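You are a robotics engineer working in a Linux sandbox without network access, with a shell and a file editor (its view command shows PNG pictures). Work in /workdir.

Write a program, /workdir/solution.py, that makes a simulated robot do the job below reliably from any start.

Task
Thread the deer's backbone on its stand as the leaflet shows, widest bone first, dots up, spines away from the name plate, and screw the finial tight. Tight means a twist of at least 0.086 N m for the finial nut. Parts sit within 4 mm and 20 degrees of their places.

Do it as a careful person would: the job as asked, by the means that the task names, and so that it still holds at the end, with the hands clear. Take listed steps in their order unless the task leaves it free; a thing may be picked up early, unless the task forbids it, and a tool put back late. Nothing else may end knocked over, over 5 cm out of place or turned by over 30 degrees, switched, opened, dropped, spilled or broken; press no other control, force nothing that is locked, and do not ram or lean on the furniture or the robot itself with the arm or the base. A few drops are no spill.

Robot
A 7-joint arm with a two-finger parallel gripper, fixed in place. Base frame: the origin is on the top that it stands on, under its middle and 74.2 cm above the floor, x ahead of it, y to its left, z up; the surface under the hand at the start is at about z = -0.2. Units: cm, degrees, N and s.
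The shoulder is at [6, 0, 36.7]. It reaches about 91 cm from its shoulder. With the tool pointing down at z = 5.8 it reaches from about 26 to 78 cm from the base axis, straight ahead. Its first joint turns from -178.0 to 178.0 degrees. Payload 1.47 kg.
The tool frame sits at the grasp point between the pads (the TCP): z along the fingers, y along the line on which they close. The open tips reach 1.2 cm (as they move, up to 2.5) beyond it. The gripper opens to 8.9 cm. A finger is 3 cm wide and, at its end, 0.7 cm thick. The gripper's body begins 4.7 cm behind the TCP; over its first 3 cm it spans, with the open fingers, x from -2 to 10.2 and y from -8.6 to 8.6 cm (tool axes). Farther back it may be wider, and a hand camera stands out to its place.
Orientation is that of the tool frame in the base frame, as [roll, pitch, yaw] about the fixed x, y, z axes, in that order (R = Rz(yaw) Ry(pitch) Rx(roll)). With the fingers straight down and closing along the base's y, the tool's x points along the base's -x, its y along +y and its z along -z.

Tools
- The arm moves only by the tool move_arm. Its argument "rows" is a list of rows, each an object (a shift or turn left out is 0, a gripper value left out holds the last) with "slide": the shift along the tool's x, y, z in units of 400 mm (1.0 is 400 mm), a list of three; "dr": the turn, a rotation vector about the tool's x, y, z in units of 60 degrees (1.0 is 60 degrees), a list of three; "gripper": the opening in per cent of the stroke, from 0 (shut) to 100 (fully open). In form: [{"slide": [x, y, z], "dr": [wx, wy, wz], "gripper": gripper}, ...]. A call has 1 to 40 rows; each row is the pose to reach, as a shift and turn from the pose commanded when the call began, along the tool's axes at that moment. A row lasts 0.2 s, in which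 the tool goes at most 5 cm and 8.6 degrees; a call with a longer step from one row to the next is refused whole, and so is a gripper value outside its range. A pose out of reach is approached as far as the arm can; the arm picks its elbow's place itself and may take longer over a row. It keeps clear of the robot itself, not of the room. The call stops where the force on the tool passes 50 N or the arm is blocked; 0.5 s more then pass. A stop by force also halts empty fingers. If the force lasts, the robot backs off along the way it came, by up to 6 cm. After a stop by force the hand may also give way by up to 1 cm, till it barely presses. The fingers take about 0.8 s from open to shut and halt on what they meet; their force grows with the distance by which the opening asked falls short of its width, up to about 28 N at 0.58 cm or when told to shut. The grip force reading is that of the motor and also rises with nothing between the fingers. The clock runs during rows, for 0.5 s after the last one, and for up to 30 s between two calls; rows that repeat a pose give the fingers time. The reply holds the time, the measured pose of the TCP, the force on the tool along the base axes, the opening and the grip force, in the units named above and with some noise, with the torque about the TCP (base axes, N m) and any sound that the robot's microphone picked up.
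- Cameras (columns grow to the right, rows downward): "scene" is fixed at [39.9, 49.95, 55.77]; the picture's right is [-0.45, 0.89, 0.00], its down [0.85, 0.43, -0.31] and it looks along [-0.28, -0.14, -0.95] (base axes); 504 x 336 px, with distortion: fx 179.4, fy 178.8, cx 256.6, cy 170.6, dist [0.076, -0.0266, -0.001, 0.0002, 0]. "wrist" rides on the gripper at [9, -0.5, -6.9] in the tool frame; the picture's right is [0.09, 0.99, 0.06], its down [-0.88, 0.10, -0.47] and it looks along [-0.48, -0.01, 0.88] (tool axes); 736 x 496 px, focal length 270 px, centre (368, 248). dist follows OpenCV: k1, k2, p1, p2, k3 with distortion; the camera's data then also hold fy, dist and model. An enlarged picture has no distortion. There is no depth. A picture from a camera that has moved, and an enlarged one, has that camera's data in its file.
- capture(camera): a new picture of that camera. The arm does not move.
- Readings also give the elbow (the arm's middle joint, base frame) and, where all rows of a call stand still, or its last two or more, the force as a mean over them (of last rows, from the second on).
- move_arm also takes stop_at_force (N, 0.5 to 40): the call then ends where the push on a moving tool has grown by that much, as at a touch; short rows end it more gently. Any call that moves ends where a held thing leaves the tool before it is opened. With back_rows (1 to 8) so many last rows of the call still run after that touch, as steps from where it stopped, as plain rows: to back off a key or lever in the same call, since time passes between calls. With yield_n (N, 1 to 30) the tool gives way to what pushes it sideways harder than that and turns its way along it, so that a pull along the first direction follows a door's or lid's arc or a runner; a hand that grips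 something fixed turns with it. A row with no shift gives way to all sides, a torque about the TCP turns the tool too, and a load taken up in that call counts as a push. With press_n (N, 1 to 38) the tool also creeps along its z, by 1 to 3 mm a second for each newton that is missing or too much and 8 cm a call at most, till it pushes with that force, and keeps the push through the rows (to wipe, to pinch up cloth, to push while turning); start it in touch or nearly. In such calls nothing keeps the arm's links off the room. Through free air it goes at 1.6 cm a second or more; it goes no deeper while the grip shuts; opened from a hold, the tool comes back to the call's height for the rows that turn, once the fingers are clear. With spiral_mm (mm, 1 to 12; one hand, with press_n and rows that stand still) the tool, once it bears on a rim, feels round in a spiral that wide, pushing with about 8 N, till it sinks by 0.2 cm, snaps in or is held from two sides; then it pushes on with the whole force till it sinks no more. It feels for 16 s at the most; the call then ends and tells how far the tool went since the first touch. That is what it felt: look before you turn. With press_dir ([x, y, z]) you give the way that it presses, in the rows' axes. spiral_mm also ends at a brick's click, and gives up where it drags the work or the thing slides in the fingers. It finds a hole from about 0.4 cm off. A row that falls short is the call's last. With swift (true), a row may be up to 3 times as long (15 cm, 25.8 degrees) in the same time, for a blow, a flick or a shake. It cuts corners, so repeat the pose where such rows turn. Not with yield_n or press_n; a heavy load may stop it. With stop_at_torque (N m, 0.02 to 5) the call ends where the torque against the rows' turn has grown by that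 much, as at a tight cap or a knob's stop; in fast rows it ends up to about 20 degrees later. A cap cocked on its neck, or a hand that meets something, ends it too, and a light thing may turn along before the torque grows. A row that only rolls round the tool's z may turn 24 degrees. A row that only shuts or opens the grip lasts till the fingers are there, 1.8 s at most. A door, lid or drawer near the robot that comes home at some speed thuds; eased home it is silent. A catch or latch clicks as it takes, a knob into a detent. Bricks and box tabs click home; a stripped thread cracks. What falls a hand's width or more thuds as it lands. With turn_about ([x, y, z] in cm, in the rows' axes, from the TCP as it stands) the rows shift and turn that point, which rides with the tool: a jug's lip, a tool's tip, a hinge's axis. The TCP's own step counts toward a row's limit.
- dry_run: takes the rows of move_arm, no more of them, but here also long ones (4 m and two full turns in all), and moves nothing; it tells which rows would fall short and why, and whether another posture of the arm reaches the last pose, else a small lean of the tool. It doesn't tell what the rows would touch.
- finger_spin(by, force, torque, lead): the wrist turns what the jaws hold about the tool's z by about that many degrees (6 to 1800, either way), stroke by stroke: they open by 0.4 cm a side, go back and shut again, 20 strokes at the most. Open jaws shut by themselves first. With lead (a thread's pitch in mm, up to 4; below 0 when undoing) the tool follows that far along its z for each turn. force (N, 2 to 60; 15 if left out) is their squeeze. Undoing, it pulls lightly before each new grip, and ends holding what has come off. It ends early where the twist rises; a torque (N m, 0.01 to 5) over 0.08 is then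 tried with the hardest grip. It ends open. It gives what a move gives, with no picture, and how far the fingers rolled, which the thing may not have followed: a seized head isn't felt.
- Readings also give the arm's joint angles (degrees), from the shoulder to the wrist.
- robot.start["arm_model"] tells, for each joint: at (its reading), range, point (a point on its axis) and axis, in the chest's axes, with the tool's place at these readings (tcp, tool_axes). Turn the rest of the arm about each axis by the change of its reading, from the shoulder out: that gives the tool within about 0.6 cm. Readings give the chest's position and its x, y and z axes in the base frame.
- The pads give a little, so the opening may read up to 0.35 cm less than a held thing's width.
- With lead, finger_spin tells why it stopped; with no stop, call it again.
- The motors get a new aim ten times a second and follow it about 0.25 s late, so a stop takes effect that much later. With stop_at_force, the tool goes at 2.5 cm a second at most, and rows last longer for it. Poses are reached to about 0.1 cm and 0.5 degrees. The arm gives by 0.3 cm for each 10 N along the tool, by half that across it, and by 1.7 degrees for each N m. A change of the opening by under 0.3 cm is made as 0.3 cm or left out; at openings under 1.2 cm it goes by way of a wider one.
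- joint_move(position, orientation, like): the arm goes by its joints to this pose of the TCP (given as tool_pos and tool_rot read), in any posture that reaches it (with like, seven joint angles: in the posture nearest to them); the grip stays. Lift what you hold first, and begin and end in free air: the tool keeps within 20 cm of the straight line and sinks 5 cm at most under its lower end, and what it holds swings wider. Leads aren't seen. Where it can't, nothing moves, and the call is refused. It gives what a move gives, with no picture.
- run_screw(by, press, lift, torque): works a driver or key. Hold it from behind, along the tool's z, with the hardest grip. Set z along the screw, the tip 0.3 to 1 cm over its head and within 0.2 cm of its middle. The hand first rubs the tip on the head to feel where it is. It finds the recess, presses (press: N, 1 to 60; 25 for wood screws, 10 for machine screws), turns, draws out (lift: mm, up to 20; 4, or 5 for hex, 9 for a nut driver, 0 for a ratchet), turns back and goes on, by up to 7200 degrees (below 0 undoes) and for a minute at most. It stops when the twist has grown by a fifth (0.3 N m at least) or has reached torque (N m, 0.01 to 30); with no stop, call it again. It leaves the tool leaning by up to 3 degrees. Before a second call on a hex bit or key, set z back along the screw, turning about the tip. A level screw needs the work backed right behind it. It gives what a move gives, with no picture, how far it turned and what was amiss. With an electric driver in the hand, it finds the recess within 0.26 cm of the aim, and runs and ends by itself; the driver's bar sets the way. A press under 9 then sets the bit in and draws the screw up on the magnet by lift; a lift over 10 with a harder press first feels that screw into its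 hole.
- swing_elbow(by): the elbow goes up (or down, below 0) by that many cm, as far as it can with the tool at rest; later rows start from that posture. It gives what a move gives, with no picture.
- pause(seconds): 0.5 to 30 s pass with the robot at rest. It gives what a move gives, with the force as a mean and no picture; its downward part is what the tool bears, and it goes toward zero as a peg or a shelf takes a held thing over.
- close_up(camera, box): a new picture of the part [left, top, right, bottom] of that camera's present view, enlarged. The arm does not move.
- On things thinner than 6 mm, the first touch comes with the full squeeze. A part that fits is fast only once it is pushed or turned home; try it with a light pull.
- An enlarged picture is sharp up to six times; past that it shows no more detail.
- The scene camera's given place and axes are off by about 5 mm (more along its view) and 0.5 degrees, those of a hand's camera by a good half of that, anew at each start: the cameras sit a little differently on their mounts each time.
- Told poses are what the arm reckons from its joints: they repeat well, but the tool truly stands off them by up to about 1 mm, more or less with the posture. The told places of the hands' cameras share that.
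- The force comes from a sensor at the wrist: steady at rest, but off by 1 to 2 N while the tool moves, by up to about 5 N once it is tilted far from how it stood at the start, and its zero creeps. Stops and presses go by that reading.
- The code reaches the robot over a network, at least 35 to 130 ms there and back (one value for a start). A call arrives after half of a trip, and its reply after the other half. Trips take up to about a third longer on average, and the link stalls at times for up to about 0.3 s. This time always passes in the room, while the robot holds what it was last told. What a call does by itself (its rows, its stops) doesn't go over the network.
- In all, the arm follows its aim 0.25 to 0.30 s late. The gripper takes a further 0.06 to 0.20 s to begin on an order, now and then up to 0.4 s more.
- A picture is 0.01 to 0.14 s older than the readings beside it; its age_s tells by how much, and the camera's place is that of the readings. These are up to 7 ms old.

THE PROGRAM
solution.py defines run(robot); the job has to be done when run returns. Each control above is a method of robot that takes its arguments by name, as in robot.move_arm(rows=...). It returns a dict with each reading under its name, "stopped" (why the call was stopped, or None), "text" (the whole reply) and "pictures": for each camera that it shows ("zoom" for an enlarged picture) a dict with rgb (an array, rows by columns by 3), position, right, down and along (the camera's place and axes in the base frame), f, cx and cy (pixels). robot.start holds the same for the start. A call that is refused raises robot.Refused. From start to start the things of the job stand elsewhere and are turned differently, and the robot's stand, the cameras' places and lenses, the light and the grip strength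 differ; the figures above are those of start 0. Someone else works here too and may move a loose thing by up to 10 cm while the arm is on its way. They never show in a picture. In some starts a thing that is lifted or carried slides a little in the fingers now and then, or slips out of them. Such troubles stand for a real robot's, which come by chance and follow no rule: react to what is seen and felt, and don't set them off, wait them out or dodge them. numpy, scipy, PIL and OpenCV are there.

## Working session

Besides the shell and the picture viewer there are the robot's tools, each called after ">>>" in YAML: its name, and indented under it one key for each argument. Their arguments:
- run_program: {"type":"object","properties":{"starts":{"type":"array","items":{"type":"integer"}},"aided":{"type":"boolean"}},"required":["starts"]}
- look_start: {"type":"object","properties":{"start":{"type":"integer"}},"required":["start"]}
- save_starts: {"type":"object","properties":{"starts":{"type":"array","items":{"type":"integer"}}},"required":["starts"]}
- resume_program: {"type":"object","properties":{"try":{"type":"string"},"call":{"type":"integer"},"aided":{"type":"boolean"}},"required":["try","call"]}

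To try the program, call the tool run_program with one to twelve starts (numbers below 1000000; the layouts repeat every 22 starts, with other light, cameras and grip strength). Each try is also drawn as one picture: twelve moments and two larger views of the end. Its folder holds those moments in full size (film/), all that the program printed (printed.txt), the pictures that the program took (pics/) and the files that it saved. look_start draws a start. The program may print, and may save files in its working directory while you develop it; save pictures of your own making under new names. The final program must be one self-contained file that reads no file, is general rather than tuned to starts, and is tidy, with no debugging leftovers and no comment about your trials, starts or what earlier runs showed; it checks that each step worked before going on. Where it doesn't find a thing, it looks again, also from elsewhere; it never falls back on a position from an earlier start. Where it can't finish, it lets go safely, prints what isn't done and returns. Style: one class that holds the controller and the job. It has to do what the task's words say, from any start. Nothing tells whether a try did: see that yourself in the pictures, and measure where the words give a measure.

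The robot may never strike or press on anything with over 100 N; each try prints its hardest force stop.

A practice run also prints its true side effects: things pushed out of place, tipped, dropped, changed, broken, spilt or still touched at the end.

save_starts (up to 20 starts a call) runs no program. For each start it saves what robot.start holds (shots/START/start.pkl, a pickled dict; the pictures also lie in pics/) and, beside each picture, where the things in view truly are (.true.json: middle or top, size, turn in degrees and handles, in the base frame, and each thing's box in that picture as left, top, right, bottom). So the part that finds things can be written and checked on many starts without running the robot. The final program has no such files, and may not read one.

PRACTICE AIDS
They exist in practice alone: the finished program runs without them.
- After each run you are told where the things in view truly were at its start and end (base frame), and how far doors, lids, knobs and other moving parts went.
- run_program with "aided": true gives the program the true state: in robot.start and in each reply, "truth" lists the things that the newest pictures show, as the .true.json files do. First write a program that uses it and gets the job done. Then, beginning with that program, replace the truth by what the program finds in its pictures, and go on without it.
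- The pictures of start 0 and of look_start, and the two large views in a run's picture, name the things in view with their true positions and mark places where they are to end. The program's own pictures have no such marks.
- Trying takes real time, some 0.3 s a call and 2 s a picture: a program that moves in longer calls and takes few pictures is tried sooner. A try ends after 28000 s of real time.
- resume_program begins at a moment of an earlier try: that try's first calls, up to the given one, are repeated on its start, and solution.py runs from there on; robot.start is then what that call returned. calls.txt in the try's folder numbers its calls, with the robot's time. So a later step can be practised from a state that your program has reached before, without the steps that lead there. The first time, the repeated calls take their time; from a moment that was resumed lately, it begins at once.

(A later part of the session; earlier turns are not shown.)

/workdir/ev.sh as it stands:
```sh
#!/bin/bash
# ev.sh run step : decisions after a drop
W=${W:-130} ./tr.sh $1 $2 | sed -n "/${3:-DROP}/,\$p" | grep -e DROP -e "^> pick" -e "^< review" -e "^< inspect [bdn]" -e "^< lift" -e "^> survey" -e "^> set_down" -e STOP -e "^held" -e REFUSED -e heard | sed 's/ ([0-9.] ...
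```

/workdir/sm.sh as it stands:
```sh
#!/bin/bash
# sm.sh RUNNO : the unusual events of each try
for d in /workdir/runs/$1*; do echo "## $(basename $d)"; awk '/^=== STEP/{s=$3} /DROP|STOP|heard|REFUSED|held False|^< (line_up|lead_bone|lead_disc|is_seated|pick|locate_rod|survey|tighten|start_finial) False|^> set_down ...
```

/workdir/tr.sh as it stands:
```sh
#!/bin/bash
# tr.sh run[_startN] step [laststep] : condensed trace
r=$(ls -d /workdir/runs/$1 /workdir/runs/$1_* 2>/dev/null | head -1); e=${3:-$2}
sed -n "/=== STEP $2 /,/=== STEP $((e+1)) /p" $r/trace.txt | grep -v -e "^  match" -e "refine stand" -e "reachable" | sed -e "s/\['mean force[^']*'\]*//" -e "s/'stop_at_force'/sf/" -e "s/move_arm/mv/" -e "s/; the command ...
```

>>> run_program:
  starts: [144,154,156,157,158,159,160,161,162,163,164,165]

```text
start 144: the program ran to its end; ended at 820 s after 476 calls; force stops 0; side effects: none; picture: runs/041_start144/film.png
truly, at the start (base frame, cm): red-dotted vertebra middle [-0.6, -35.0, 0.6], turned 177.0 degrees; felt disc middle [34.7, -34.9, 1.5], turned -98.0 degrees; orange-dotted vertebra middle [17.5, -42.2, 0.6], turned 174.0 degrees; felt disc middle [34.0, -39.6, 1.5], turned -98.0 degrees; yellow-dotted vertebra middle [18.6, 8.5, 0.6], turned -77.0 degrees; felt disc middle [33.3, -44.4, 1.5], turned -98.0 degrees; green-dotted vertebra middle [28.1, 3.6, 0.6], turned -91.0 degrees; felt disc middle [32.6, -49.2, 1.5], turned -98.0 degrees; blue-dotted vertebra middle [-0.7, -64.4, 0.6], turned 142.0 degrees; felt disc middle [31.9, -53.9, 1.5], turned -98.0 degrees; purple-dotted vertebra middle [18.7, -9.3, 0.6], turned -119.0 degrees; finial nut middle [-2.5, -49.9, 0.7], turned 80.0 degrees; backbone leaflet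 middle [49.0, -17.7, 12.1], turned -82.0 degrees; backbone stand middle [18.9, -24.2, 8.0], turned -93.0 degrees; disc board middle [33.3, -44.4, 0.9], turned -98.0 degrees
truly, at the end (base frame, cm): red-dotted vertebra middle [20.2, -24.3, 3.3], turned -93.0 degrees; orange-dotted vertebra middle [20.2, -24.3, 5.6], turned -93.0 degrees; yellow-dotted vertebra middle [20.1, -24.3, 7.8], turned -93.0 degrees; green-dotted vertebra middle [20.1, -24.3, 10.0], turned -93.0 degrees; blue-dotted vertebra middle [20.0, -24.3, 12.2], turned -93.0 degrees; purple-dotted vertebra middle [19.9, -24.3, 14.4], turned -93.0 degrees; finial nut middle [18.9, -24.2, 16.3], turned -10.0 degrees; backbone stand middle [18.9, -24.2, 8.0], turned -93.0 degrees; backbone leaflet middle [49.0, -17.7, 12.1], turned -82.0 degrees; disc board middle [33.3, -44.4, 0.9], turned -98.0 degrees
The backbone is threaded and the finial is tight.
real 1919 s

start 154: the program ran to its end; ended at 810 s after 465 calls; force stops 0; side effects: none; picture: runs/041_start154/film.png
truly, at the start (base frame, cm): red-dotted vertebra middle [44.9, 51.7, 0.7], turned 103.0 degrees; felt disc middle [41.6, 18.4, 1.7], turned -94.0 degrees; orange-dotted vertebra middle [17.4, 18.4, 0.7], turned -139.0 degrees; felt disc middle [41.3, 13.3, 1.7], turned -94.0 degrees; yellow-dotted vertebra middle [28.0, 25.6, 0.7], turned -70.0 degrees; felt disc middle [40.9, 8.3, 1.7], turned -94.0 degrees; green-dotted vertebra middle [28.7, 67.4, 0.7], turned 40.0 degrees; felt disc middle [40.6, 3.2, 1.7], turned -94.0 degrees; blue-dotted vertebra middle [45.5, 69.1, 0.7], turned -92.0 degrees; felt disc middle [40.3, -1.8, 1.7], turned -94.0 degrees; purple-dotted vertebra middle [23.1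, 40.0, 0.7], turned 37.0 degrees; finial nut middle [34.3, 50.9, 0.8], turned -45.0 degrees; backbone stand middle [34.9, 35.7, 8.5], turned -103.0 degrees
truly, at the end (base frame, cm): red-dotted vertebra middle [36.3, 35.4, 3.6], turned -104.0 degrees; orange-dotted vertebra middle [36.2, 35.4, 5.9], turned -105.0 degrees; yellow-dotted vertebra middle [36.2, 35.4, 8.3], turned -104.0 degrees; green-dotted vertebra middle [36.1, 35.5, 10.6], turned -104.0 degrees; felt disc middle [34.9, 35.7, 11.8], turned -78.0 degrees; blue-dotted vertebra middle [36.1, 35.4, 12.9], turned -104.0 degrees; felt disc middle [34.9, 35.7, 14.1], turned -35.0 degrees; purple-dotted vertebra middle [36.0, 35.4, 15.3], turned -104.0 degrees; finial nut middle [34.9, 35.7, 17.3], turned -110.0 degrees; backbone stand middle [34.9, 35.7, 8.5], turned -103.0 degrees; backbone leaflet middle [62.2, 31.4, 13.3], turned -102.0 degrees; disc board middle [40.9, 8.3, 1.0], turned -94.0 degrees
The backbone is threaded and the finial is tight.
real 2030 s

start 156: the program ran to its end; ended at 833 s after 471 calls; force stops 0; side effects: none; picture: runs/041_start156/film.png
truly, at the start (base frame, cm): red-dotted vertebra middle [70.0, -20.0, 0.9], turned -75.0 degrees; felt disc middle [35.3, -42.7, 1.9], turned 171.0 degrees; orange-dotted vertebra middle [33.5, -25.1, 0.9], turned 58.0 degrees; felt disc middle [30.2, -41.9, 1.9], turned 171.0 degrees; yellow-dotted vertebra middle [83.7, -3.1, 0.9], turned -173.0 degrees; felt disc middle [25.1, -41.1, 1.9], turned 171.0 degrees; green-dotted vertebra middle [51.7, -11.9, 0.9], turned -90.0 degrees; felt disc middle [20.0, -40.2, 1.9], turned 171.0 degrees; blue-dotted vertebra middle [85.6, -20.8, 0.9], turned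 -165.0 degrees; felt disc middle [14.9, -39.4, 1.9], turned 171.0 degrees; purple-dotted vertebra middle [32.3, -11.2, 0.9], turned -109.0 degrees; finial nut middle [17.3, -24.1, 1.0], turned 97.0 degrees; backbone stand middle [51.1, -24.3, 8.9], turned -144.0 degrees; disc board middle [25.1, -41.1, 1.2], turned 171.0 degrees
truly, at the end (base frame, cm): red-dotted vertebra middle [52.0, -25.5, 3.9], turned -144.0 degrees; orange-dotted vertebra middle [51.9, -25.5, 6.2], turned -145.0 degrees; yellow-dotted vertebra middle [51.9, -25.4, 8.6], turned -144.0 degrees; green-dotted vertebra middle [51.8, -25.4, 11.0], turned -144.0 degrees; blue-dotted vertebra middle [51.8, -25.3, 13.4], turned -144.0 degrees; purple-dotted vertebra middle [51.7, -25.3, 15.8], turned -145.0 degrees; finial nut middle [51.1, -24.3, 17.8], turned 18.0 degrees; backbone stand middle [51.1, -24.3, 8.9], turned -144.0 degrees; backbone leaflet middle [65.9, -52.7, 14.2], turned -172.0 degrees; disc board middle [25.1, -41.1, 1.2], turned 171.0 degrees
The backbone is threaded and the finial is tight.
real 2332 s

start 157: the program ran to its end; ended at 734 s after 451 calls; force stops 0; side effects: none; picture: runs/041_start157/film.png
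truly, at the start (base frame, cm): red-dotted vertebra middle [29.5, -53.9, 0.5], turned 26.0 degrees; felt disc middle [39.8, -38.6, 1.4], turned -55.0 degrees; orange-dotted vertebra middle [19.6, -4.0, 0.5], turned 51.0 degrees; felt disc middle [42.8, -42.8, 1.4], turned -55.0 degrees; yellow-dotted vertebra middle [17.0, -24.2, 0.5], turned -164.0 degrees; felt disc middle [45.7, -47.0, 1.4], turned -55.0 degrees; green-dotted vertebra middle [38.9, -62.4, 0.5], turned 69.0 degrees; felt disc middle [48.7, -51.1, 1.4], turned -55.0 degrees; blue-dotted vertebra middle [34.3, -31.8, 0.5], turned 96.0 degrees; felt disc middle [51.6, -55.3, 1.4], turned -55.0 degrees; purple-dotted vertebra middle [3.8, -32.4, 0.5], turned -165.0 degrees; finial nut middle [37.1, -46.6, 0.6], turned -123.0 degrees; backbone stand middle [26.3, -37.7, 8.3], turned -52.0 degrees
truly, at the end (base frame, cm): red-dotted vertebra middle [27.4, -36.8, 3.4], turned -51.0 degrees; orange-dotted vertebra middle [27.3, -36.9, 5.7], turned -52.0 degrees; yellow-dotted vertebra middle [27.3, -36.9, 8.1], turned -52.0 degrees; green-dotted vertebra middle [27.3, -37.0, 10.4], turned -52.0 degrees; blue-dotted vertebra middle [27.2, -37.0, 12.8], turned -52.0 degrees; purple-dotted vertebra middle [27.1, -37.1, 15.1], turned -52.0 degrees; finial nut middle [26.3, -37.7, 17.1], turned -78.0 degrees; backbone stand middle [26.3, -37.7, 8.3], turned -52.0 degrees; backbone leaflet middle [49.2, -20.4, 13.2], turned -55.0 degrees; disc board middle [45.7, -47.0, 0.8], turned -55.0 degrees
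The backbone is threaded and the finial is tight.
real 1822 s

start 158: the program ran to its end; ended at 859 s after 496 calls; force stops 0; side effects: none; picture: runs/041_start158/film.png
truly, at the start (base frame, cm): red-dotted vertebra middle [42.2, 13.8, 0.6], turned 178.0 degrees; felt disc middle [60.7, 1.0, 1.6], turned -44.0 degrees; orange-dotted vertebra middle [33.4, 25.9, 0.6], turned -22.0 degrees; felt disc middle [64.3, -2.5, 1.6], turned -44.0 degrees; yellow-dotted vertebra middle [66.1, -25.6, 0.6], turned 7.0 degrees; felt disc middle [68.0, -6.0, 1.6], turned -44.0 degrees; green-dotted vertebra middle [42.3, -20.3, 0.6], turned -67.0 degrees; felt disc middle [71.7, -9.5, 1.6], turned -44.0 degrees; blue-dotted vertebra middle [16.9, 13.0, 0.6], turned 129.0 degrees; felt disc middle [75.3, -13.0, 1.6], turned -44.0 degrees; purple-dotted vertebra middle [33.9, 37.6, 0.6], turned 61.0 degrees; finial nut middle [32.7, -5.1, 0.8], turned -91.0 degrees; backbone leaflet middle [62.5, 23.1, 12.2], turned -41.0 degrees; backbone stand middle [47.7, -4.5, 8.5], turned -75.0 degrees; disc board middle [68.0, -6.0, 1.0], turned -44.0 degrees
truly, at the end (base frame, cm): red-dotted vertebra middle [49.1, -4.1, 3.5], turned -75.0 degrees; orange-dotted vertebra middle [49.1, -4.1, 5.9], turned -75.0 degrees; yellow-dotted vertebra middle [49.0, -4.1, 8.2], turned -75.0 degrees; green-dotted vertebra middle [48.9, -4.1, 10.5], turned -75.0 degrees; blue-dotted vertebra middle [48.9, -4.2, 12.9], turned -75.0 degrees; purple-dotted vertebra middle [48.8, -4.1, 15.2], turned -75.0 degrees; finial nut middle [47.7, -4.5, 17.2], turned 115.0 degrees; backbone stand middle [47.7, -4.5, 8.5], turned -75.0 degrees; disc board middle [68.0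, -6.0, 1.0], turned -44.0 degrees; backbone leaflet middle [62.5, 23.1, 12.2], turned -41.0 degrees
The backbone is threaded and the finial is tight.
real 2237 s

start 159: the program ran to its end; ended at 783 s after 447 calls; force stops 0; side effects: none; picture: runs/041_start159/film.png
truly, at the start (base frame, cm): red-dotted vertebra middle [55.6, 6.3, 0.3], turned 73.0 degrees; felt disc middle [64.5, -5.1, 1.2], turned -50.0 degrees; orange-dotted vertebra middle [64.5, -24.3, 0.3], turned 142.0 degrees; felt disc middle [67.7, -8.9, 1.2], turned -50.0 degrees; yellow-dotted vertebra middle [41.4, -13.5, 0.3], turned -9.0 degrees; felt disc middle [71.0, -12.8, 1.2], turned -50.0 degrees; green-dotted vertebra middle [40.0, 16.0, 0.3], turned 54.0 degrees; felt disc middle [74.2, -16.6, 1.2], turned -50.0 degrees; blue-dotted vertebra middle [24.9, 1.6, 0.3], turned 107.0 degrees; felt disc middle [77.4, -20.4, 1.2], turned -50.0 degrees; purple-dotted vertebra middle [24.4, 30.9, 0.3], turned 58.0 degrees; finial nut middle [82.1, -26.7, 0.4], turned 26.0 degrees; backbone leaflet middle [71.7, 16.1, 11.7], turned -33.0 degrees; backbone stand middle [46.1, 0.1, 8.0], turned -39.0 degrees
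truly, at the end (base frame, cm): red-dotted vertebra middle [46.9, 1.3, 3.2], turned -36.0 degrees; orange-dotted vertebra middle [46.9, 1.2, 5.5], turned -39.0 degrees; yellow-dotted vertebra middle [46.9, 1.1, 7.8], turned -39.0 degrees; green-dotted vertebra middle [46.8, 1.1, 10.1], turned -39.0 degrees; felt disc middle [46.0, 0.1, 11.2], turned -99.0 degrees; blue-dotted vertebra middle [46.8, 1.1, 12.4], turned -39.0 degrees; purple-dotted vertebra middle [46.8, 1.0, 14.7], turned -39.0 degrees; finial nut middle [46.1, 0.1, 16.7], turned -96.0 degrees; backbone stand middle [46.1, 0.1, 8.0], turned -39.0 degrees; backbone leaflet middle [71.7, 16.1, 11.7], turned -33.0 degrees; disc board middle [71.0, -12.8, 0.6], turned -50.0 degrees
The backbone is threaded and the finial is tight.
real 2058 s

start 160: the program ran to its end; ended at 871 s after 608 calls; force stops 0; side effects: none; picture: runs/041_start160/film.png
truly, at the start (base frame, cm): red-dotted vertebra middle [20.7, 65.9, 0.8], turned -76.0 degrees; felt disc middle [40.4, 30.7, 1.7], turned -91.0 degrees; orange-dotted vertebra middle [31.9, 70.1, 0.8], turned -98.0 degrees; felt disc middle [40.3, 25.9, 1.7], turned -91.0 degrees; yellow-dotted vertebra middle [32.5, 59.6, 0.8], turned 50.0 degrees; felt disc middle [40.2, 21.1, 1.7], turned -91.0 degrees; green-dotted vertebra middle [26.6, 8.1, 0.8], turned 24.0 degrees; felt disc middle [40.2, 16.3, 1.7], turned -91.0 degrees; blue-dotted vertebra middle [26.3, 21.3, 0.8], turned -22.0 degrees; felt disc middle [40.1, 11.5, 1.7], turned -91.0 degrees; purple-dotted vertebra middle [15.1, 32.0, 0.8], turned 82.0 degrees; finial nut middle [19.1, 11.3, 0.9], turned 71.0 degrees; backbone leaflet middle [55.3, 41.0,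 13.3], turned -90.0 degrees; backbone stand middle [28.8, 44.6, 8.2], turned -77.0 degrees; disc board middle [40.2, 21.1, 1.1], turned -91.0 degrees
truly, at the end (base frame, cm): red-dotted vertebra middle [30.1, 44.9, 3.5], turned -77.0 degrees; felt disc middle [28.9, 44.6, 4.6], turned -89.0 degrees; orange-dotted vertebra middle [30.1, 44.9, 5.7], turned -77.0 degrees; felt disc middle [28.9, 44.5, 6.9], turned -48.0 degrees; yellow-dotted vertebra middle [30.0, 44.9, 8.0], turned -77.0 degrees; felt disc middle [28.8, 44.6, 9.1], turned 33.0 degrees; green-dotted vertebra middle [30.0, 44.9, 10.2], turned -77.0 degrees; felt disc middle [28.8, 44.6, 11.3], turned -9.0 degrees; blue-dotted vertebra middle [29.9, 44.9, 12.4], turned -77.0 degrees; felt disc middle [28.8, 44.7, 13.5], turned -49.0 degrees; purple-dotted vertebra middle [29.9, 44.9, 14.6], turned -77.0 degrees; finial nut middle [54.0, 14.8, 1.0], turned 141.0 degrees; disc board middle [40.5, 21.9, 1.1], turned -91.0 degrees; backbone leaflet middle [55.3, 41.0, 13.3], turned -90.0 degrees
   ~~~~~~~~~~~~~~~~~~~~~~~~~^^^^^^^^^^
  File "solution.py", line 1477, in screw_finial
    self.fetch("nut", 0, attempt)
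    ~~~~~~~~~~^^^^^^^^^^^^^^^^^^^
  File "solution.py", line 1572, in f
    t=time.time(); r=getattr(BackboneJob,name)(s,*a,**k); s.log('<',name,d(r),'(%.1fs)'%(time.time()-t)); return r
                     ~~~~~~~~~~~~~~~~~~~~~~~~~^^^^^^^^^^
  File "solution.py", line 1303, in fetch
    raise RuntimeError("it could not be picked up")
RuntimeError: it could not be picked up

Stopped at the finial: it could not be picked up. Not put on: the finial.
real 1042 s

start 161: the program ran to its end; ended at 670 s after 422 calls; force stops 0; side effects: none; picture: runs/041_start161/film.png
truly, at the start (base frame, cm): red-dotted vertebra middle [19.9, -20.8, 0.4], turned 174.0 degrees; felt disc middle [51.7, -1.4, 1.3], turned -57.0 degrees; orange-dotted vertebra middle [42.5, 8.1, 0.4], turned -33.0 degrees; felt disc middle [54.3, -5.5, 1.3], turned -57.0 degrees; yellow-dotted vertebra middle [54.8, -29.8, 0.4], turned -75.0 degrees; felt disc middle [57.0, -9.5, 1.3], turned -57.0 degrees; green-dotted vertebra middle [33.3, 12.5, 0.4], turned 151.0 degrees; felt disc middle [59.7, -13.6, 1.3], turned -57.0 degrees; blue-dotted vertebra middle [19.4, 29.8, 0.4], turned -118.0 degrees; felt disc middle [62.4, -17.7, 1.3], turned -57.0 degrees; purple-dotted vertebra middle [23.7, 14.7, 0.4], turned 22.0 degrees; finial nut middle [68.9, -9.5, 0.6], turned -90.0 degrees; backbone leaflet middle [54.9, 17.9, 13.8], turned -46.0 degrees
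truly, at the end (base frame, cm): red-dotted vertebra middle [34.9, -2.2, 3.2], turned -32.0 degrees; orange-dotted vertebra middle [34.8, -2.3, 5.5], turned -32.0 degrees; yellow-dotted vertebra middle [34.8, -2.3, 7.7], turned -32.0 degrees; green-dotted vertebra middle [34.8, -2.4, 9.9], turned -32.0 degrees; felt disc middle [34.2, -3.4, 11.0], turned -98.0 degrees; blue-dotted vertebra middle [34.7, -2.4, 12.2], turned -32.0 degrees; felt disc middle [34.1, -3.4, 13.3], turned -110.0 degrees; purple-dotted vertebra middle [34.7, -2.5, 14.4], turned -32.0 degrees; finial nut middle [34.1, -3.4, 16.3], turned -38.0 degrees; backbone stand middle [34.1, -3.4, 7.9], turned -32.0 degrees; backbone leaflet middle [54.9, 17.9, 13.8], turned -46.0 degrees; disc board middle [57.0, -9.5, 0.7], turned -57.0 degrees
The backbone is threaded and the finial is tight.
real 1544 s

start 162: the program ran to its end; ended at 671 s after 428 calls; force stops 0; side effects: none; picture: runs/041_start162/film.png
truly, at the start (base frame, cm): red-dotted vertebra middle [34.7, -13.1, 0.0], turned -8.0 degrees; felt disc middle [65.9, -10.1, 1.0], turned -30.0 degrees; orange-dotted vertebra middle [32.7, 12.0, 0.0], turned 0.0 degrees; felt disc middle [70.3, -12.7, 1.0], turned -30.0 degrees; yellow-dotted vertebra middle [62.4, -21.3, 0.0], turned -31.0 degrees; felt disc middle [74.7, -15.2, 1.0], turned -30.0 degrees; green-dotted vertebra middle [46.9, 12.7, 0.0], turned -84.0 degrees; felt disc middle [79.1, -17.7, 1.0], turned -30.0 degrees; blue-dotted vertebra middle [59.9, 0.9, 0.0], turned 108.0 degrees; felt disc middle [83.5, -20.2, 1.0], turned -30.0 degrees; purple-dotted vertebra middle [52.8, -27.0, 0.0], turned 71.0 degrees; finial nut middle [56.3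, -15.6, 0.2], turned 96.0 degrees; backbone stand middle [49.3, -6.9, 7.9], turned 7.0 degrees
truly, at the end (base frame, cm): red-dotted vertebra middle [49.0, -5.4, 3.0], turned 7.0 degrees; orange-dotted vertebra middle [49.1, -5.5, 5.3], turned 7.0 degrees; yellow-dotted vertebra middle [49.1, -5.6, 7.6], turned 7.0 degrees; green-dotted vertebra middle [49.1, -5.7, 10.0], turned 7.0 degrees; blue-dotted vertebra middle [49.1, -5.7, 12.3], turned 7.0 degrees; purple-dotted vertebra middle [49.1, -5.8, 14.6], turned 7.0 degrees; finial nut middle [49.3, -6.9, 16.6], turned -163.0 degrees; backbone stand middle [49.3, -6.9, 7.9], turned 7.0 degrees; backbone leaflet middle [71.9, 14.3, 12.7], turned -40.0 degrees; disc board middle [74.7, -15.2, 0.4], turned -30.0 degrees
The backbone is threaded and the finial is tight.
real 1640 s

start 163: the program ran to its end; ended at 856 s after 504 calls; force stops 0; side effects: none; picture: runs/041_start163/film.png
truly, at the start (base frame, cm): red-dotted vertebra middle [36.2, 61.6, 0.4], turned 77.0 degrees; felt disc middle [41.8, 33.3, 1.3], turned -87.0 degrees; orange-dotted vertebra middle [29.3, 26.4, 0.4], turned -40.0 degrees; felt disc middle [42.1, 28.4, 1.3], turned -87.0 degrees; yellow-dotted vertebra middle [47.5, 57.7, 0.4], turned 90.0 degrees; felt disc middle [42.4, 23.6, 1.3], turned -87.0 degrees; green-dotted vertebra middle [20.2, 35.5, 0.4], turned 90.0 degrees; felt disc middle [42.6, 18.7, 1.3], turned -87.0 degrees; blue-dotted vertebra middle [41.8, 72.2, 0.4], turned 59.0 degrees; felt disc middle [42.9, 13.8, 1.3], turned -87.0 degrees; purple-dotted vertebra middle [31.1, 6.2, 0.4], turned 117.0 degrees; finial nut middle [48.4, 44.0, 0.5], turned -73.0 degrees; backbone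 stand middle [33.1, 45.2, 8.0], turned -93.0 degrees; backbone leaflet middle [61.7, 43.9, 12.9], turned -98.0 degrees; disc board middle [42.4, 23.6, 0.7], turned -87.0 degrees
truly, at the end (base frame, cm): red-dotted vertebra middle [34.6, 44.8, 3.2], turned -95.0 degrees; orange-dotted vertebra middle [34.6, 44.9, 5.5], turned -95.0 degrees; yellow-dotted vertebra middle [34.5, 44.8, 7.7], turned -95.0 degrees; felt disc middle [33.2, 45.0, 8.8], turned -25.0 degrees; green-dotted vertebra middle [34.5, 44.8, 10.0], turned -95.0 degrees; blue-dotted vertebra middle [34.4, 44.9, 12.2], turned -95.0 degrees; purple-dotted vertebra middle [34.3, 44.9, 14.5], turned -95.0 degrees; finial nut middle [33.3, 45.0, 16.4], turned -37.0 degrees; backbone stand middle [33.3, 45.0, 8.0], turned -95.0 degrees; backbone leaflet middle [61.7, 43.9, 12.9], turned -98.0 degrees; disc board middle [42.4, 23.6, 0.7], turned -87.0 degrees
The backbone is threaded and the finial is tight.
real 2073 s

start 164: the program ran to its end; ended at 745 s after 452 calls; force stops 0; side effects: none; picture: runs/041_start164/film.png
truly, at the start (base frame, cm): red-dotted vertebra middle [40.6, 10.9, 0.8], turned -149.0 degrees; felt disc middle [65.4, -11.8, 1.8], turned -58.0 degrees; orange-dotted vertebra middle [37.6, -30.2, 0.8], turned 102.0 degrees; felt disc middle [68.1, -16.2, 1.8], turned -58.0 degrees; yellow-dotted vertebra middle [25.9, 21.7, 0.8], turned -31.0 degrees; felt disc middle [70.8, -20.5, 1.8], turned -58.0 degrees; green-dotted vertebra middle [31.9, -4.8, 0.8], turned -156.0 degrees; felt disc middle [73.5, -24.9, 1.8], turned -58.0 degrees; blue-dotted vertebra middle [18.6, 6.9, 0.8], turned -170.0 degrees; felt disc middle [76.2, -29.2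, 1.8], turned -58.0 degrees; purple-dotted vertebra middle [56.2, -37.0, 0.8], turned 72.0 degrees; finial nut middle [52.1, 7.1, 1.0], turned -61.0 degrees; backbone stand middle [48.9, -2.5, 8.7], turned -37.0 degrees; disc board middle [70.8, -20.5, 1.1], turned -58.0 degrees
truly, at the end (base frame, cm): red-dotted vertebra middle [49.7, -1.4, 3.7], turned -37.0 degrees; orange-dotted vertebra middle [49.8, -1.4, 6.1], turned -37.0 degrees; yellow-dotted vertebra middle [49.7, -1.5, 8.5], turned -37.0 degrees; green-dotted vertebra middle [49.7, -1.6, 10.8], turned -37.0 degrees; blue-dotted vertebra middle [49.6, -1.6, 13.2], turned -37.0 degrees; purple-dotted vertebra middle [49.5, -1.6, 15.5], turned -37.0 degrees; finial nut middle [48.9, -2.5, 17.5], turned 143.0 degrees; backbone leaflet middle [71.4, 14.0, 13.6], turned -42.0 degrees; backbone stand middle [48.9, -2.5, 8.7], turned -37.0 degrees; disc board middle [70.8, -20.5, 1.1], turned -58.0 degrees
The backbone is threaded and the finial is tight.
real 1783 s

start 165: the program ran to its end; ended at 835 s after 526 calls; force stops 0; side effects: none; picture: runs/041_start165/film.png
truly, at the start (base frame, cm): red-dotted vertebra middle [24.7, 6.7, 0.7], turned 132.0 degrees; felt disc middle [52.7, -12.2, 1.7], turned -41.0 degrees; orange-dotted vertebra middle [35.2, -29.6, 0.7], turned 118.0 degrees; felt disc middle [56.5, -15.6, 1.7], turned -41.0 degrees; yellow-dotted vertebra middle [60.7, -51.3, 0.7], turned 66.0 degrees; felt disc middle [60.3, -19.0, 1.7], turned -41.0 degrees; green-dotted vertebra middle [39.6, -39.0, 0.7], turned -33.0 degrees; felt disc middle [64.2, -22.4, 1.7], turned -41.0 degrees; blue-dotted vertebra middle [44.9, -2.4, 0.7], turned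 31.0 degrees; felt disc middle [68.0, -25.7, 1.7], turned -41.0 degrees; purple-dotted vertebra middle [21.4, -14.3, 0.7], turned -29.0 degrees; finial nut middle [75.1, -28.0, 0.8], turned -32.0 degrees; backbone leaflet middle [60.1, 6.9, 13.0], turned -48.0 degrees; backbone stand middle [41.6, -15.5, 8.6], turned -43.0 degrees; disc board middle [60.3, -19.0, 1.0], turned -41.0 degrees
truly, at the end (base frame, cm): red-dotted vertebra middle [42.5, -14.5, 3.6], turned -43.0 degrees; orange-dotted vertebra middle [42.5, -14.5, 6.0], turned -43.0 degrees; yellow-dotted vertebra middle [42.4, -14.5, 8.4], turned -43.0 degrees; green-dotted vertebra middle [42.4, -14.6, 10.7], turned -43.0 degrees; blue-dotted vertebra middle [42.4, -14.6, 13.1], turned -43.0 degrees; purple-dotted vertebra middle [42.3, -14.7, 15.4], turned -43.0 degrees; finial nut middle [41.6, -15.5, 17.4], turned 45.0 degrees; backbone stand middle [41.6, -15.5, 8.6], turned -43.0 degrees; backbone leaflet middle [60.1, 6.9, 13.0], turned -48.0 degrees; disc board middle [60.5, -19.0, 1.0], turned -41.0 degrees
The backbone is threaded and the finial is tight.
real 1832 s
```

```bash
cd /workdir; N=80 ./ev.sh 041_start160 13 fetch; echo; N=30 ./sm.sh 041
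```

```text
> pick nut0 [19.08 11.42 -0.07] yaw 0.0 [47]
< inspect nut0 [19.18 11.34 -0.07] yaw 0.0
< review nut0 [19.18 11.34 -0.07] yaw 0.0
< lift True
> set_down 0
> survey  [21.82 24.24]
< inspect nut0 [38.05 25.39  1.04] yaw -93.1 tilt 87.1
> pick nut0 [38.05 25.39  1.04] yaw -93.1 tilt 87.1 [9]
< inspect nut0 [38.06 25.43  1.03] yaw -91.4 tilt 85.1
< review nut0 [38.06 25.43  1.03] yaw -91.4 tilt 85.1
   #509 t691.4 mv 8 {sf: 5} [37.28, 25.42, 3.19] F [-0.6, 0.6, 0.7] Tz 0.0 w 3.73 0.1 STOP stopped in row 8: the force on the tool
< lift False
> pick nut0 [38.06 25.43  1.03] yaw -91.4 tilt 85.1 [9]
< inspect nut0 [37.94 25.45  1.03] yaw -90.8 tilt 84.5
< review nut0 [37.94 25.45  1.03] yaw -90.8 tilt 84.5
   #516 t702.7 mv 8 {sf: 5} [37.21, 25.43, 3.2] F [-1.0, 0.5, 0.4] Tz -0.01 w 3.73 0.5 STOP stopped in row 8: the force on the too
< lift False
> pick nut0 [37.94 25.45  1.03] yaw -90.8 tilt 84.5 [8]
< inspect nut0 [37.95 25.46  1.03] yaw -90.9 tilt 84.6
< review nut0 [37.95 25.46  1.03] yaw -90.9 tilt 84.6
   #523 t710.7 mv 8 {sf: 5} [37.26, 25.51, 3.19] F [-0.7, 0.9, 0.4] Tz 0.0 w 3.73 0.0 STOP stopped in row 8: the force on the tool
< lift False
> pick nut0 [37.95 25.46  1.03] yaw -90.9 tilt 84.6 [7]
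< inspect nut0 [38.04 25.42  1.04] yaw -91.4 tilt 86.6
< review nut0 [38.04 25.42  1.04] yaw -91.4 tilt 86.6
   #530 t722.6 mv 8 {sf: 5} [36.82, 25.48, 2.91] F [-0.3, 0.7, 0.5] Tz -0.03 w 3.73 0.1 STOP stopped in row 8: the force on the to
< lift True
> set_down 90
   #536 t735.8 mv 22 {sf: 3} [52.94, 5.49, 3.01] F [-0.7, 1.0, 0.6] Tz -0.02 w 2.24 28.0 STOP stopped in row 22: the force on the 
> pick nut0 [53.75  4.5   1.08] yaw -140.0 tilt 90.0 [2]
< inspect nut0 [53.73  4.58  1.02] yaw -140.6 tilt 84.1
< review nut0 [53.73  4.58  1.02] yaw -140.6 tilt 84.1
< lift True
> set_down 0
   REFUSED joint_move {'position': [51.81523989819196, 4.164466613373683, 36.99841728227203], 'orientation': [-179.98462173122786,
   #554 t782.9 mv 22 {sf: 3} [51.85, 4.17, 2.46] F [-0.7, 1.0, 1.1] Tz -0.24 w 2.28 28.1 STOP stopped in row 22: the force on the 
> pick nut0 [53.75  4.5  -0.07] yaw 100.0 [24]
< inspect nut0 [53.82  4.52 -0.07] yaw 0.0
< review nut0 [53.82  4.52 -0.07] yaw 0.0
< lift True
   #567 t801.9 joint_move   [57.41, 4.98, 24.79] F [5.4, 1.7, 13.7] Tz -0.05 w 0.0 22.9 q [  4  12   2 116   0  49 -19] STOP the h
held False ([0.011, -0.015, 2.846], 'axis', array([ 0.1, -0. ]))
> set_down 0
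> survey  [56.42  4.8 ]
< inspect nut0 [54.54 15.57  1.04] yaw -37.7 tilt 85.9
< inspect nut0 [54.58 15.62  1.03] yaw -37.0 tilt 85.6
< review nut0 [54.58 15.62  1.03] yaw -37.0 tilt 85.6
< inspect nut0 [54.02 14.94 -0.07] yaw 0.0
< review nut0 [54.02 14.94 -0.07] yaw 0.0
< inspect nut0 [53.84 14.88  0.06] yaw 95.4 tilt 9.5
< review nut0 [53.84 14.88  0.06] yaw 95.4 tilt 9.5
< inspect nut0 [54.53 15.58  1.03] yaw -37.2 tilt 85.7
< review nut0 [54.53 15.58  1.03] yaw -37.2 tilt 85.7
< inspect nut0 [54.56 15.6   1.04] yaw -37.0 tilt 86.8
< review nut0 [54.56 15.6   1.04] yaw -37.0 tilt 86.8
< inspect nut0 [54.01 14.93 -0.07] yaw 0.0
< review nut0 [54.01 14.93 -0.07] yaw 0.0
< inspect nut0 [54.54 15.58  1.05] yaw -37.8 tilt 87.8
< review nut0 [54.54 15.58  1.05] yaw -37.8 tilt 87.8
< inspect nut0 [54.57 15.6   1.03] yaw -37.1 tilt 85.6
< review nut0 [54.57 15.6   1.03] yaw -37.1 tilt 85.6

## 041_start144
: > survey [ 32.34 -19.38]
:  REFUSED joint_move it found no way there; nothing moved
2:  #108 t108.4 move_arm 22 {'stop_at_force': 3} [23.15, -24.45, 17.98] F [0.2, 0.3, 0.0] Tz 0.0 w 0.35 23.6 STOP stopped in row 16: force
6: > set_down 0
10:  #358 t466.6 move_arm 22 {'stop_at_force': 3} [23.16, -24.43, 17.94] F [0.4, 0.9, 0.7] Tz -0.01 w 0.35 23.5 STOP stopped in row 19: force
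12: > set_down 0
13:  #461 t608.3 move_arm 26 {'stop_at_force': 3} [18.93, -24.14, 18.56] F [-1.0, 1.4, 0.4] Tz 0.01 w 2.31 25.5 STOP stopped in row 19: force
13:  #468 t811.3 finger_spin {'by': 720, 'force': 15, 'lead': 0.7, 'torque': 0.15} [18.87, -24.16, 18.27] F [-0.1, 0.5, -0.4] Tz -0.01 w 3.52 0.1 STOP the twist at the wrist rose to the torque asked for ,
## 041_start154
: > survey [35.43 36.15]
4:  REFUSED joint_move it found no way there; nothing moved
4: > set_down 0
6: > set_down 0
8: > set_down 0
8:  #267 t388.5 move_arm 22 {'stop_at_force': 3} [6.62, 50.66, 2.83] F [0.8, -0.1, 0.6] Tz 0.02 w 0.39 25.5 STOP stopped in row 22: force
8:  #291 t430.2 move_arm 15 {'stop_at_force': 5} [39.42, 34.71, 13.21] F [0.4, -0.3, 1.0] Tz 0.02 w 0.39 26.3 STOP stopped in row 15: force
10: > set_down 0
13:  #450 t646.0 move_arm 27 {'stop_at_force': 3} [35.16, 35.74, 19.57] F [0.3, -0.4, 0.4] Tz 0.01 w 2.4 28.2 STOP stopped in row 22: force
13:  #457 t799.6 finger_spin {'by': 720, 'force': 15, 'lead': 0.7, 'torque': 0.15} [35.04, 35.72, 19.54] F [0.1, -0.1, -0.1] Tz 0.03 w 3.51 0.1 STOP the twist at the wrist rose to the torque asked for , '
## 041_start156
: > survey [ 51.68 -24.91]
6: > set_down 0
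10: > set_down 0
10:  #318 t446.3 joint_move [84.94, -20.97, 17.73] F [1.0, 0.4, -0.3] Tz 0.01 w 1.44 2.3 q [-21 64 5 57 38 29 -64] STOP the held thing left the tool
10: > survey [55.02 3.83]
10: > set_down 0
13:  #456 t648.3 move_arm 27 {'stop_at_force': 3} [51.21, -24.47, 20.58] F [-0.4, 0.3, 0.6] Tz 0.02 w 2.44 26.0 STOP stopped in row 10: force
13:  #457 t650.7 move_arm 2 {'press_n': 8, 'spiral_mm': 3} [51.16, -24.43, 19.98] F [0.1, 0.2, 0.6] Tz 0.03 w 2.44 25.8 STOP stopped in row 2: it sank and bears again, or is held from two sides
13:  #464 t822.0 finger_spin {'by': 720, 'force': 15, 'lead': 0.7, 'torque': 0.15} [51.04, -24.43, 19.86] F [-0.3, 0.4, 0.4] Tz 0.01 w 3.69 0.1 STOP the twist at the wrist rose to the torque asked for , '
## 041_start157
: > survey [ 26.33 -37.75]
4: > set_down 0
6:  REFUSED joint_move it found no way there; nothing moved
10: > set_down 0
10:  #326 t427.9 move_arm 22 {'stop_at_force': 3} [11.49, -46.42, 2.49] F [0.2, -0.2, 0.6] Tz 0.0 w 5.56 19.0 STOP stopped in row 22: force
13:  #438 t567.0 move_arm 27 {'stop_at_force': 3} [26.34, -37.7, 19.32] F [0.0, -1.7, -0.7] Tz 0.0 w 2.45 19.7 STOP stopped in row 21: force
13:  #443 t725.6 finger_spin {'by': 720, 'force': 15, 'lead': 0.7, 'torque': 0.15} [26.33, -37.74, 19.13] F [0.4, -0.4, 0.4] Tz -0.01 w 3.76 0.0 STOP the twist at the wrist rose to the torque asked for , 
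## 041_start158
: > survey [47.44 -4.75]
2: < pick False
2: > survey [42.08 10.64]
10:  #335 t445.7 move_arm 7 [17.72, 13.74, 5.4] F [0.3, 0.4, 0.0] Tz 0.01 w 0.0 17.4 STOP stopped in row 7: the held thing left the tool
10: < pick False
10: > set_down 0
12: < pick False
12: > set_down 0
13:  #482 t653.4 move_arm 27 {'stop_at_force': 3} [47.74, -4.5, 19.58] F [-0.8, -0.7, -0.9] Tz -0.02 w 2.41 28.1 STOP stopped in row 18: force
13:  #489 t849.6 finger_spin {'by': 720, 'force': 15, 'lead': 0.7, 'torque': 0.15} [47.71, -4.48, 19.2] F [0.0, -0.2, 0.5] Tz -0.01 w 3.53 0.0 STOP the twist at the wrist rose to the torque asked for , 'f
## 041_start159
: > survey [46.15 0.28]
10: > set_down 0
13: > set_down 0
13:  #433 t569.0 move_arm 27 {'stop_at_force': 3} [46.13, 0.19, 19.0] F [-1.0, -0.7, -1.9] Tz 0.01 w 2.37 28.1 STOP stopped in row 18: force
13:  #440 t770.7 finger_spin {'by': 720, 'force': 15, 'lead': 0.7, 'torque': 0.15} [46.11, 0.14, 18.68] F [-0.1, 0.1, 0.1] Tz 0.0 w 3.49 0.2 STOP the twist at the wrist rose to the torque asked for , 'fin
## 041_start160
: > survey [29.13 44.55]
4: > set_down 0
6:  #205 t265.0 move_arm 4 [30.17, 61.53, 7.74] F [-0.6, 0.8, -0.3] Tz -0.01 w 0.0 20.8 STOP stopped in row 4: the held thing left the tool
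      2 6: < pick False
6: > survey [30.16 61.53]
6:  #232 t298.0 joint_move [29.81, 60.96, 12.24] F [0.1, 1.0, 0.8] Tz 0.01 w 0.0 21.3 q [68 50 1 77 0 53 55] STOP the held thing left the tool
6: < line_up False
6: held False ([4.322, 0.038, 2.826], 'axis', array([ 0. , -0.1]))
6: > set_down 0
6: > survey [29.75 60.93]
8: > set_down 0
12: < pick False
12: > set_down 0
13: > set_down 0
13:  #491 t667.5 joint_move [21.91, 24.3, 10.71] F [0.7, -0.7, -0.1] Tz -0.04 w 0.0 22.9 q [ 12 13 36 146 8 46 -155] STOP the held thing left the tool
13: > survey [21.82 24.24]
13:  #509 t691.4 move_arm 8 {'stop_at_force': 5} [37.28, 25.42, 3.19] F [-0.6, 0.6, 0.7] Tz 0.0 w 3.73 0.1 STOP stopped in row 8: force
13: < pick False
13:  #516 t702.7 move_arm 8 {'stop_at_force': 5} [37.21, 25.43, 3.2] F [-1.0, 0.5, 0.4] Tz -0.01 w 3.73 0.5 STOP stopped in row 8: force
13: < pick False
13:  #523 t710.7 move_arm 8 {'stop_at_force': 5} [37.26, 25.51, 3.19] F [-0.7, 0.9, 0.4] Tz 0.0 w 3.73 0.0 STOP stopped in row 8: force
13: < pick False
13:  #530 t722.6 move_arm 8 {'stop_at_force': 5} [36.82, 25.48, 2.91] F [-0.3, 0.7, 0.5] Tz -0.03 w 3.73 0.1 STOP stopped in row 8: force
13: > set_down 90
13:  #536 t735.8 move_arm 22 {'stop_at_force': 3} [52.94, 5.49, 3.01] F [-0.7, 1.0, 0.6] Tz -0.02 w 2.24 28.0 STOP stopped in row 22: force
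13: > set_down 0
13:  REFUSED joint_move it found no way there; nothing moved
13:  #554 t782.9 move_arm 22 {'stop_at_force': 3} [51.85, 4.17, 2.46] F [-0.7, 1.0, 1.1] Tz -0.24 w 2.28 28.1 STOP stopped in row 22: force
13:  #567 t801.9 joint_move [57.41, 4.98, 24.79] F [5.4, 1.7, 13.7] Tz -0.05 w 0.0 22.9 q [ 4 12 2 116 0 49 -19] STOP the held thing left the tool
13: < line_up False
## 041_start161
: > survey [34.26 -3.16]
13:  #410 t513.7 move_arm 26 {'stop_at_force': 3} [34.14, -3.31, 18.57] F [-1.3, -2.0, -1.7] Tz -0.01 w 2.32 28.2 STOP stopped in row 20: force
13:  #415 t661.0 finger_spin {'by': 720, 'force': 15, 'lead': 0.7, 'torque': 0.15} [34.08, -3.43, 18.34] F [-0.1, 0.0, -0.5] Tz -0.01 w 3.56 0.1 STOP the twist at the wrist rose to the torque asked for , 
## 041_start162
: > survey [49.31 -7.01]
13:  #416 t508.4 move_arm 27 {'stop_at_force': 3} [49.2, -6.78, 18.95] F [1.3, 0.6, -1.6] Tz 0.0 w 2.33 27.6 STOP stopped in row 21: force
13:  #421 t662.4 finger_spin {'by': 720, 'force': 15, 'lead': 0.7, 'torque': 0.15} [49.26, -6.88, 18.71] F [0.2, -0.3, -1.1] Tz 0.0 w 3.53 0.0 STOP the twist at the wrist rose to the torque asked for , 'f
## 041_start163
: > survey [33.28 44.97]
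4:  #113 t143.8 joint_move [28.6, 30.79, 11.62] F [-0.3, -0.1, 0.1] Tz 0.01 w 0.0 17.8 q [ 70 10 -15 148 6 23 98] STOP the held thing left the tool
4: < line_up False
4: held False ([4.354, -0.014, 2.817], 'axis', array([-0.1, 0.1]))
4: > set_down 0
4: > survey [28.64 30.76]
4: < pick False
4: > survey [31.06 28.82]
10: > set_down 0
10:  #330 t445.6 joint_move [36.89, 70.02, 7.62] F [2.3, -1.8, 0.7] Tz 0.12 w 0.67 2.4 q [ 67 65 -1 68 -13 21 20] STOP the held thing left the tool
10: > survey [24.81 63.43]
10: > set_down 0
12: > set_down 0
13:  #490 t665.7 move_arm 26 {'stop_at_force': 3} [33.19, 45.21, 18.76] F [0.0, 2.5, -1.1] Tz 0.0 w 2.37 21.7 STOP stopped in row 19: force
13:  #497 t844.7 finger_spin {'by': 720, 'force': 15, 'lead': 0.7, 'torque': 0.15} [33.22, 44.98, 18.52] F [-0.1, 0.7, 0.7] Tz 0.01 w 3.55 0.1 STOP the twist at the wrist rose to the torque asked for , 'f
## 041_start164
: > survey [48.87 -1.99]
6: < pick False
6: > survey [27.55 24.38]
10: > set_down 0
13:  #440 t589.2 move_arm 27 {'stop_at_force': 3} [48.92, -2.5, 19.67] F [-0.2, -1.6, 0.4] Tz 0.0 w 2.43 28.3 STOP stopped in row 22: force
13:  #445 t734.1 finger_spin {'by': 720, 'force': 15, 'lead': 0.7, 'torque': 0.15} [48.88, -2.56, 19.53] F [0.3, -0.9, -0.7] Tz 0.01 w 3.72 0.1 STOP the twist at the wrist rose to the torque asked for , '
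## 041_start165
: > survey [ 41.52 -15.89]
2: > set_down 0
2:  #79 t76.6 move_arm 21 {'stop_at_force': 3} [21.23, -38.5, 2.92] F [0.2, 0.2, 0.4] Tz 0.0 w 0.38 19.6 STOP stopped in row 21: force
3: < is_seated False
3: > shake_down disc0 [ 41.56 -15.45 4.7 ] yaw -42.9 tilt 0.0 [ 41.6 -15.46 17.63] yaw -132.9 tilt 179.4
6: > set_down 0
12: > set_down 0
13: > set_down 0
13:  #456 t602.0 joint_move [60.93, -33.03, 8.01] F [-1.1, -1.0, 0.9] Tz 0.02 w 0.0 17.9 q [-28 48 -2 92 -11 32 45] STOP the held thing left the tool
13: > survey [ 61.21 -32.73]
      2 13: < pick False
13:  #478 t631.9 move_arm 8 {'stop_at_force': 5} [67.89, -30.98, 3.16] F [-0.9, -0.1, 1.5] Tz -0.04 w 3.84 0.3 STOP stopped in row 8: force
13: < pick False
13: > set_down 0
13:  #491 t654.8 move_arm 22 {'stop_at_force': 3} [41.11, -34.2, 2.69] F [0.4, -0.2, 1.1] Tz 0.0 w 2.37 22.3 STOP stopped in row 22: force
13:  #514 t686.9 move_arm 27 {'stop_at_force': 3} [41.6, -15.42, 19.64] F [-0.8, -0.8, -1.4] Tz 0.01 w 2.43 22.3 STOP stopped in row 21: force
13:  #519 t826.1 finger_spin {'by': 720, 'force': 15, 'lead': 0.7, 'torque': 0.15} [41.54, -15.44, 19.41] F [-0.1, 0.8, 0.2] Tz 0.01 w 3.55 0.1 STOP the twist at the wrist rose to the torque asked for , '
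```

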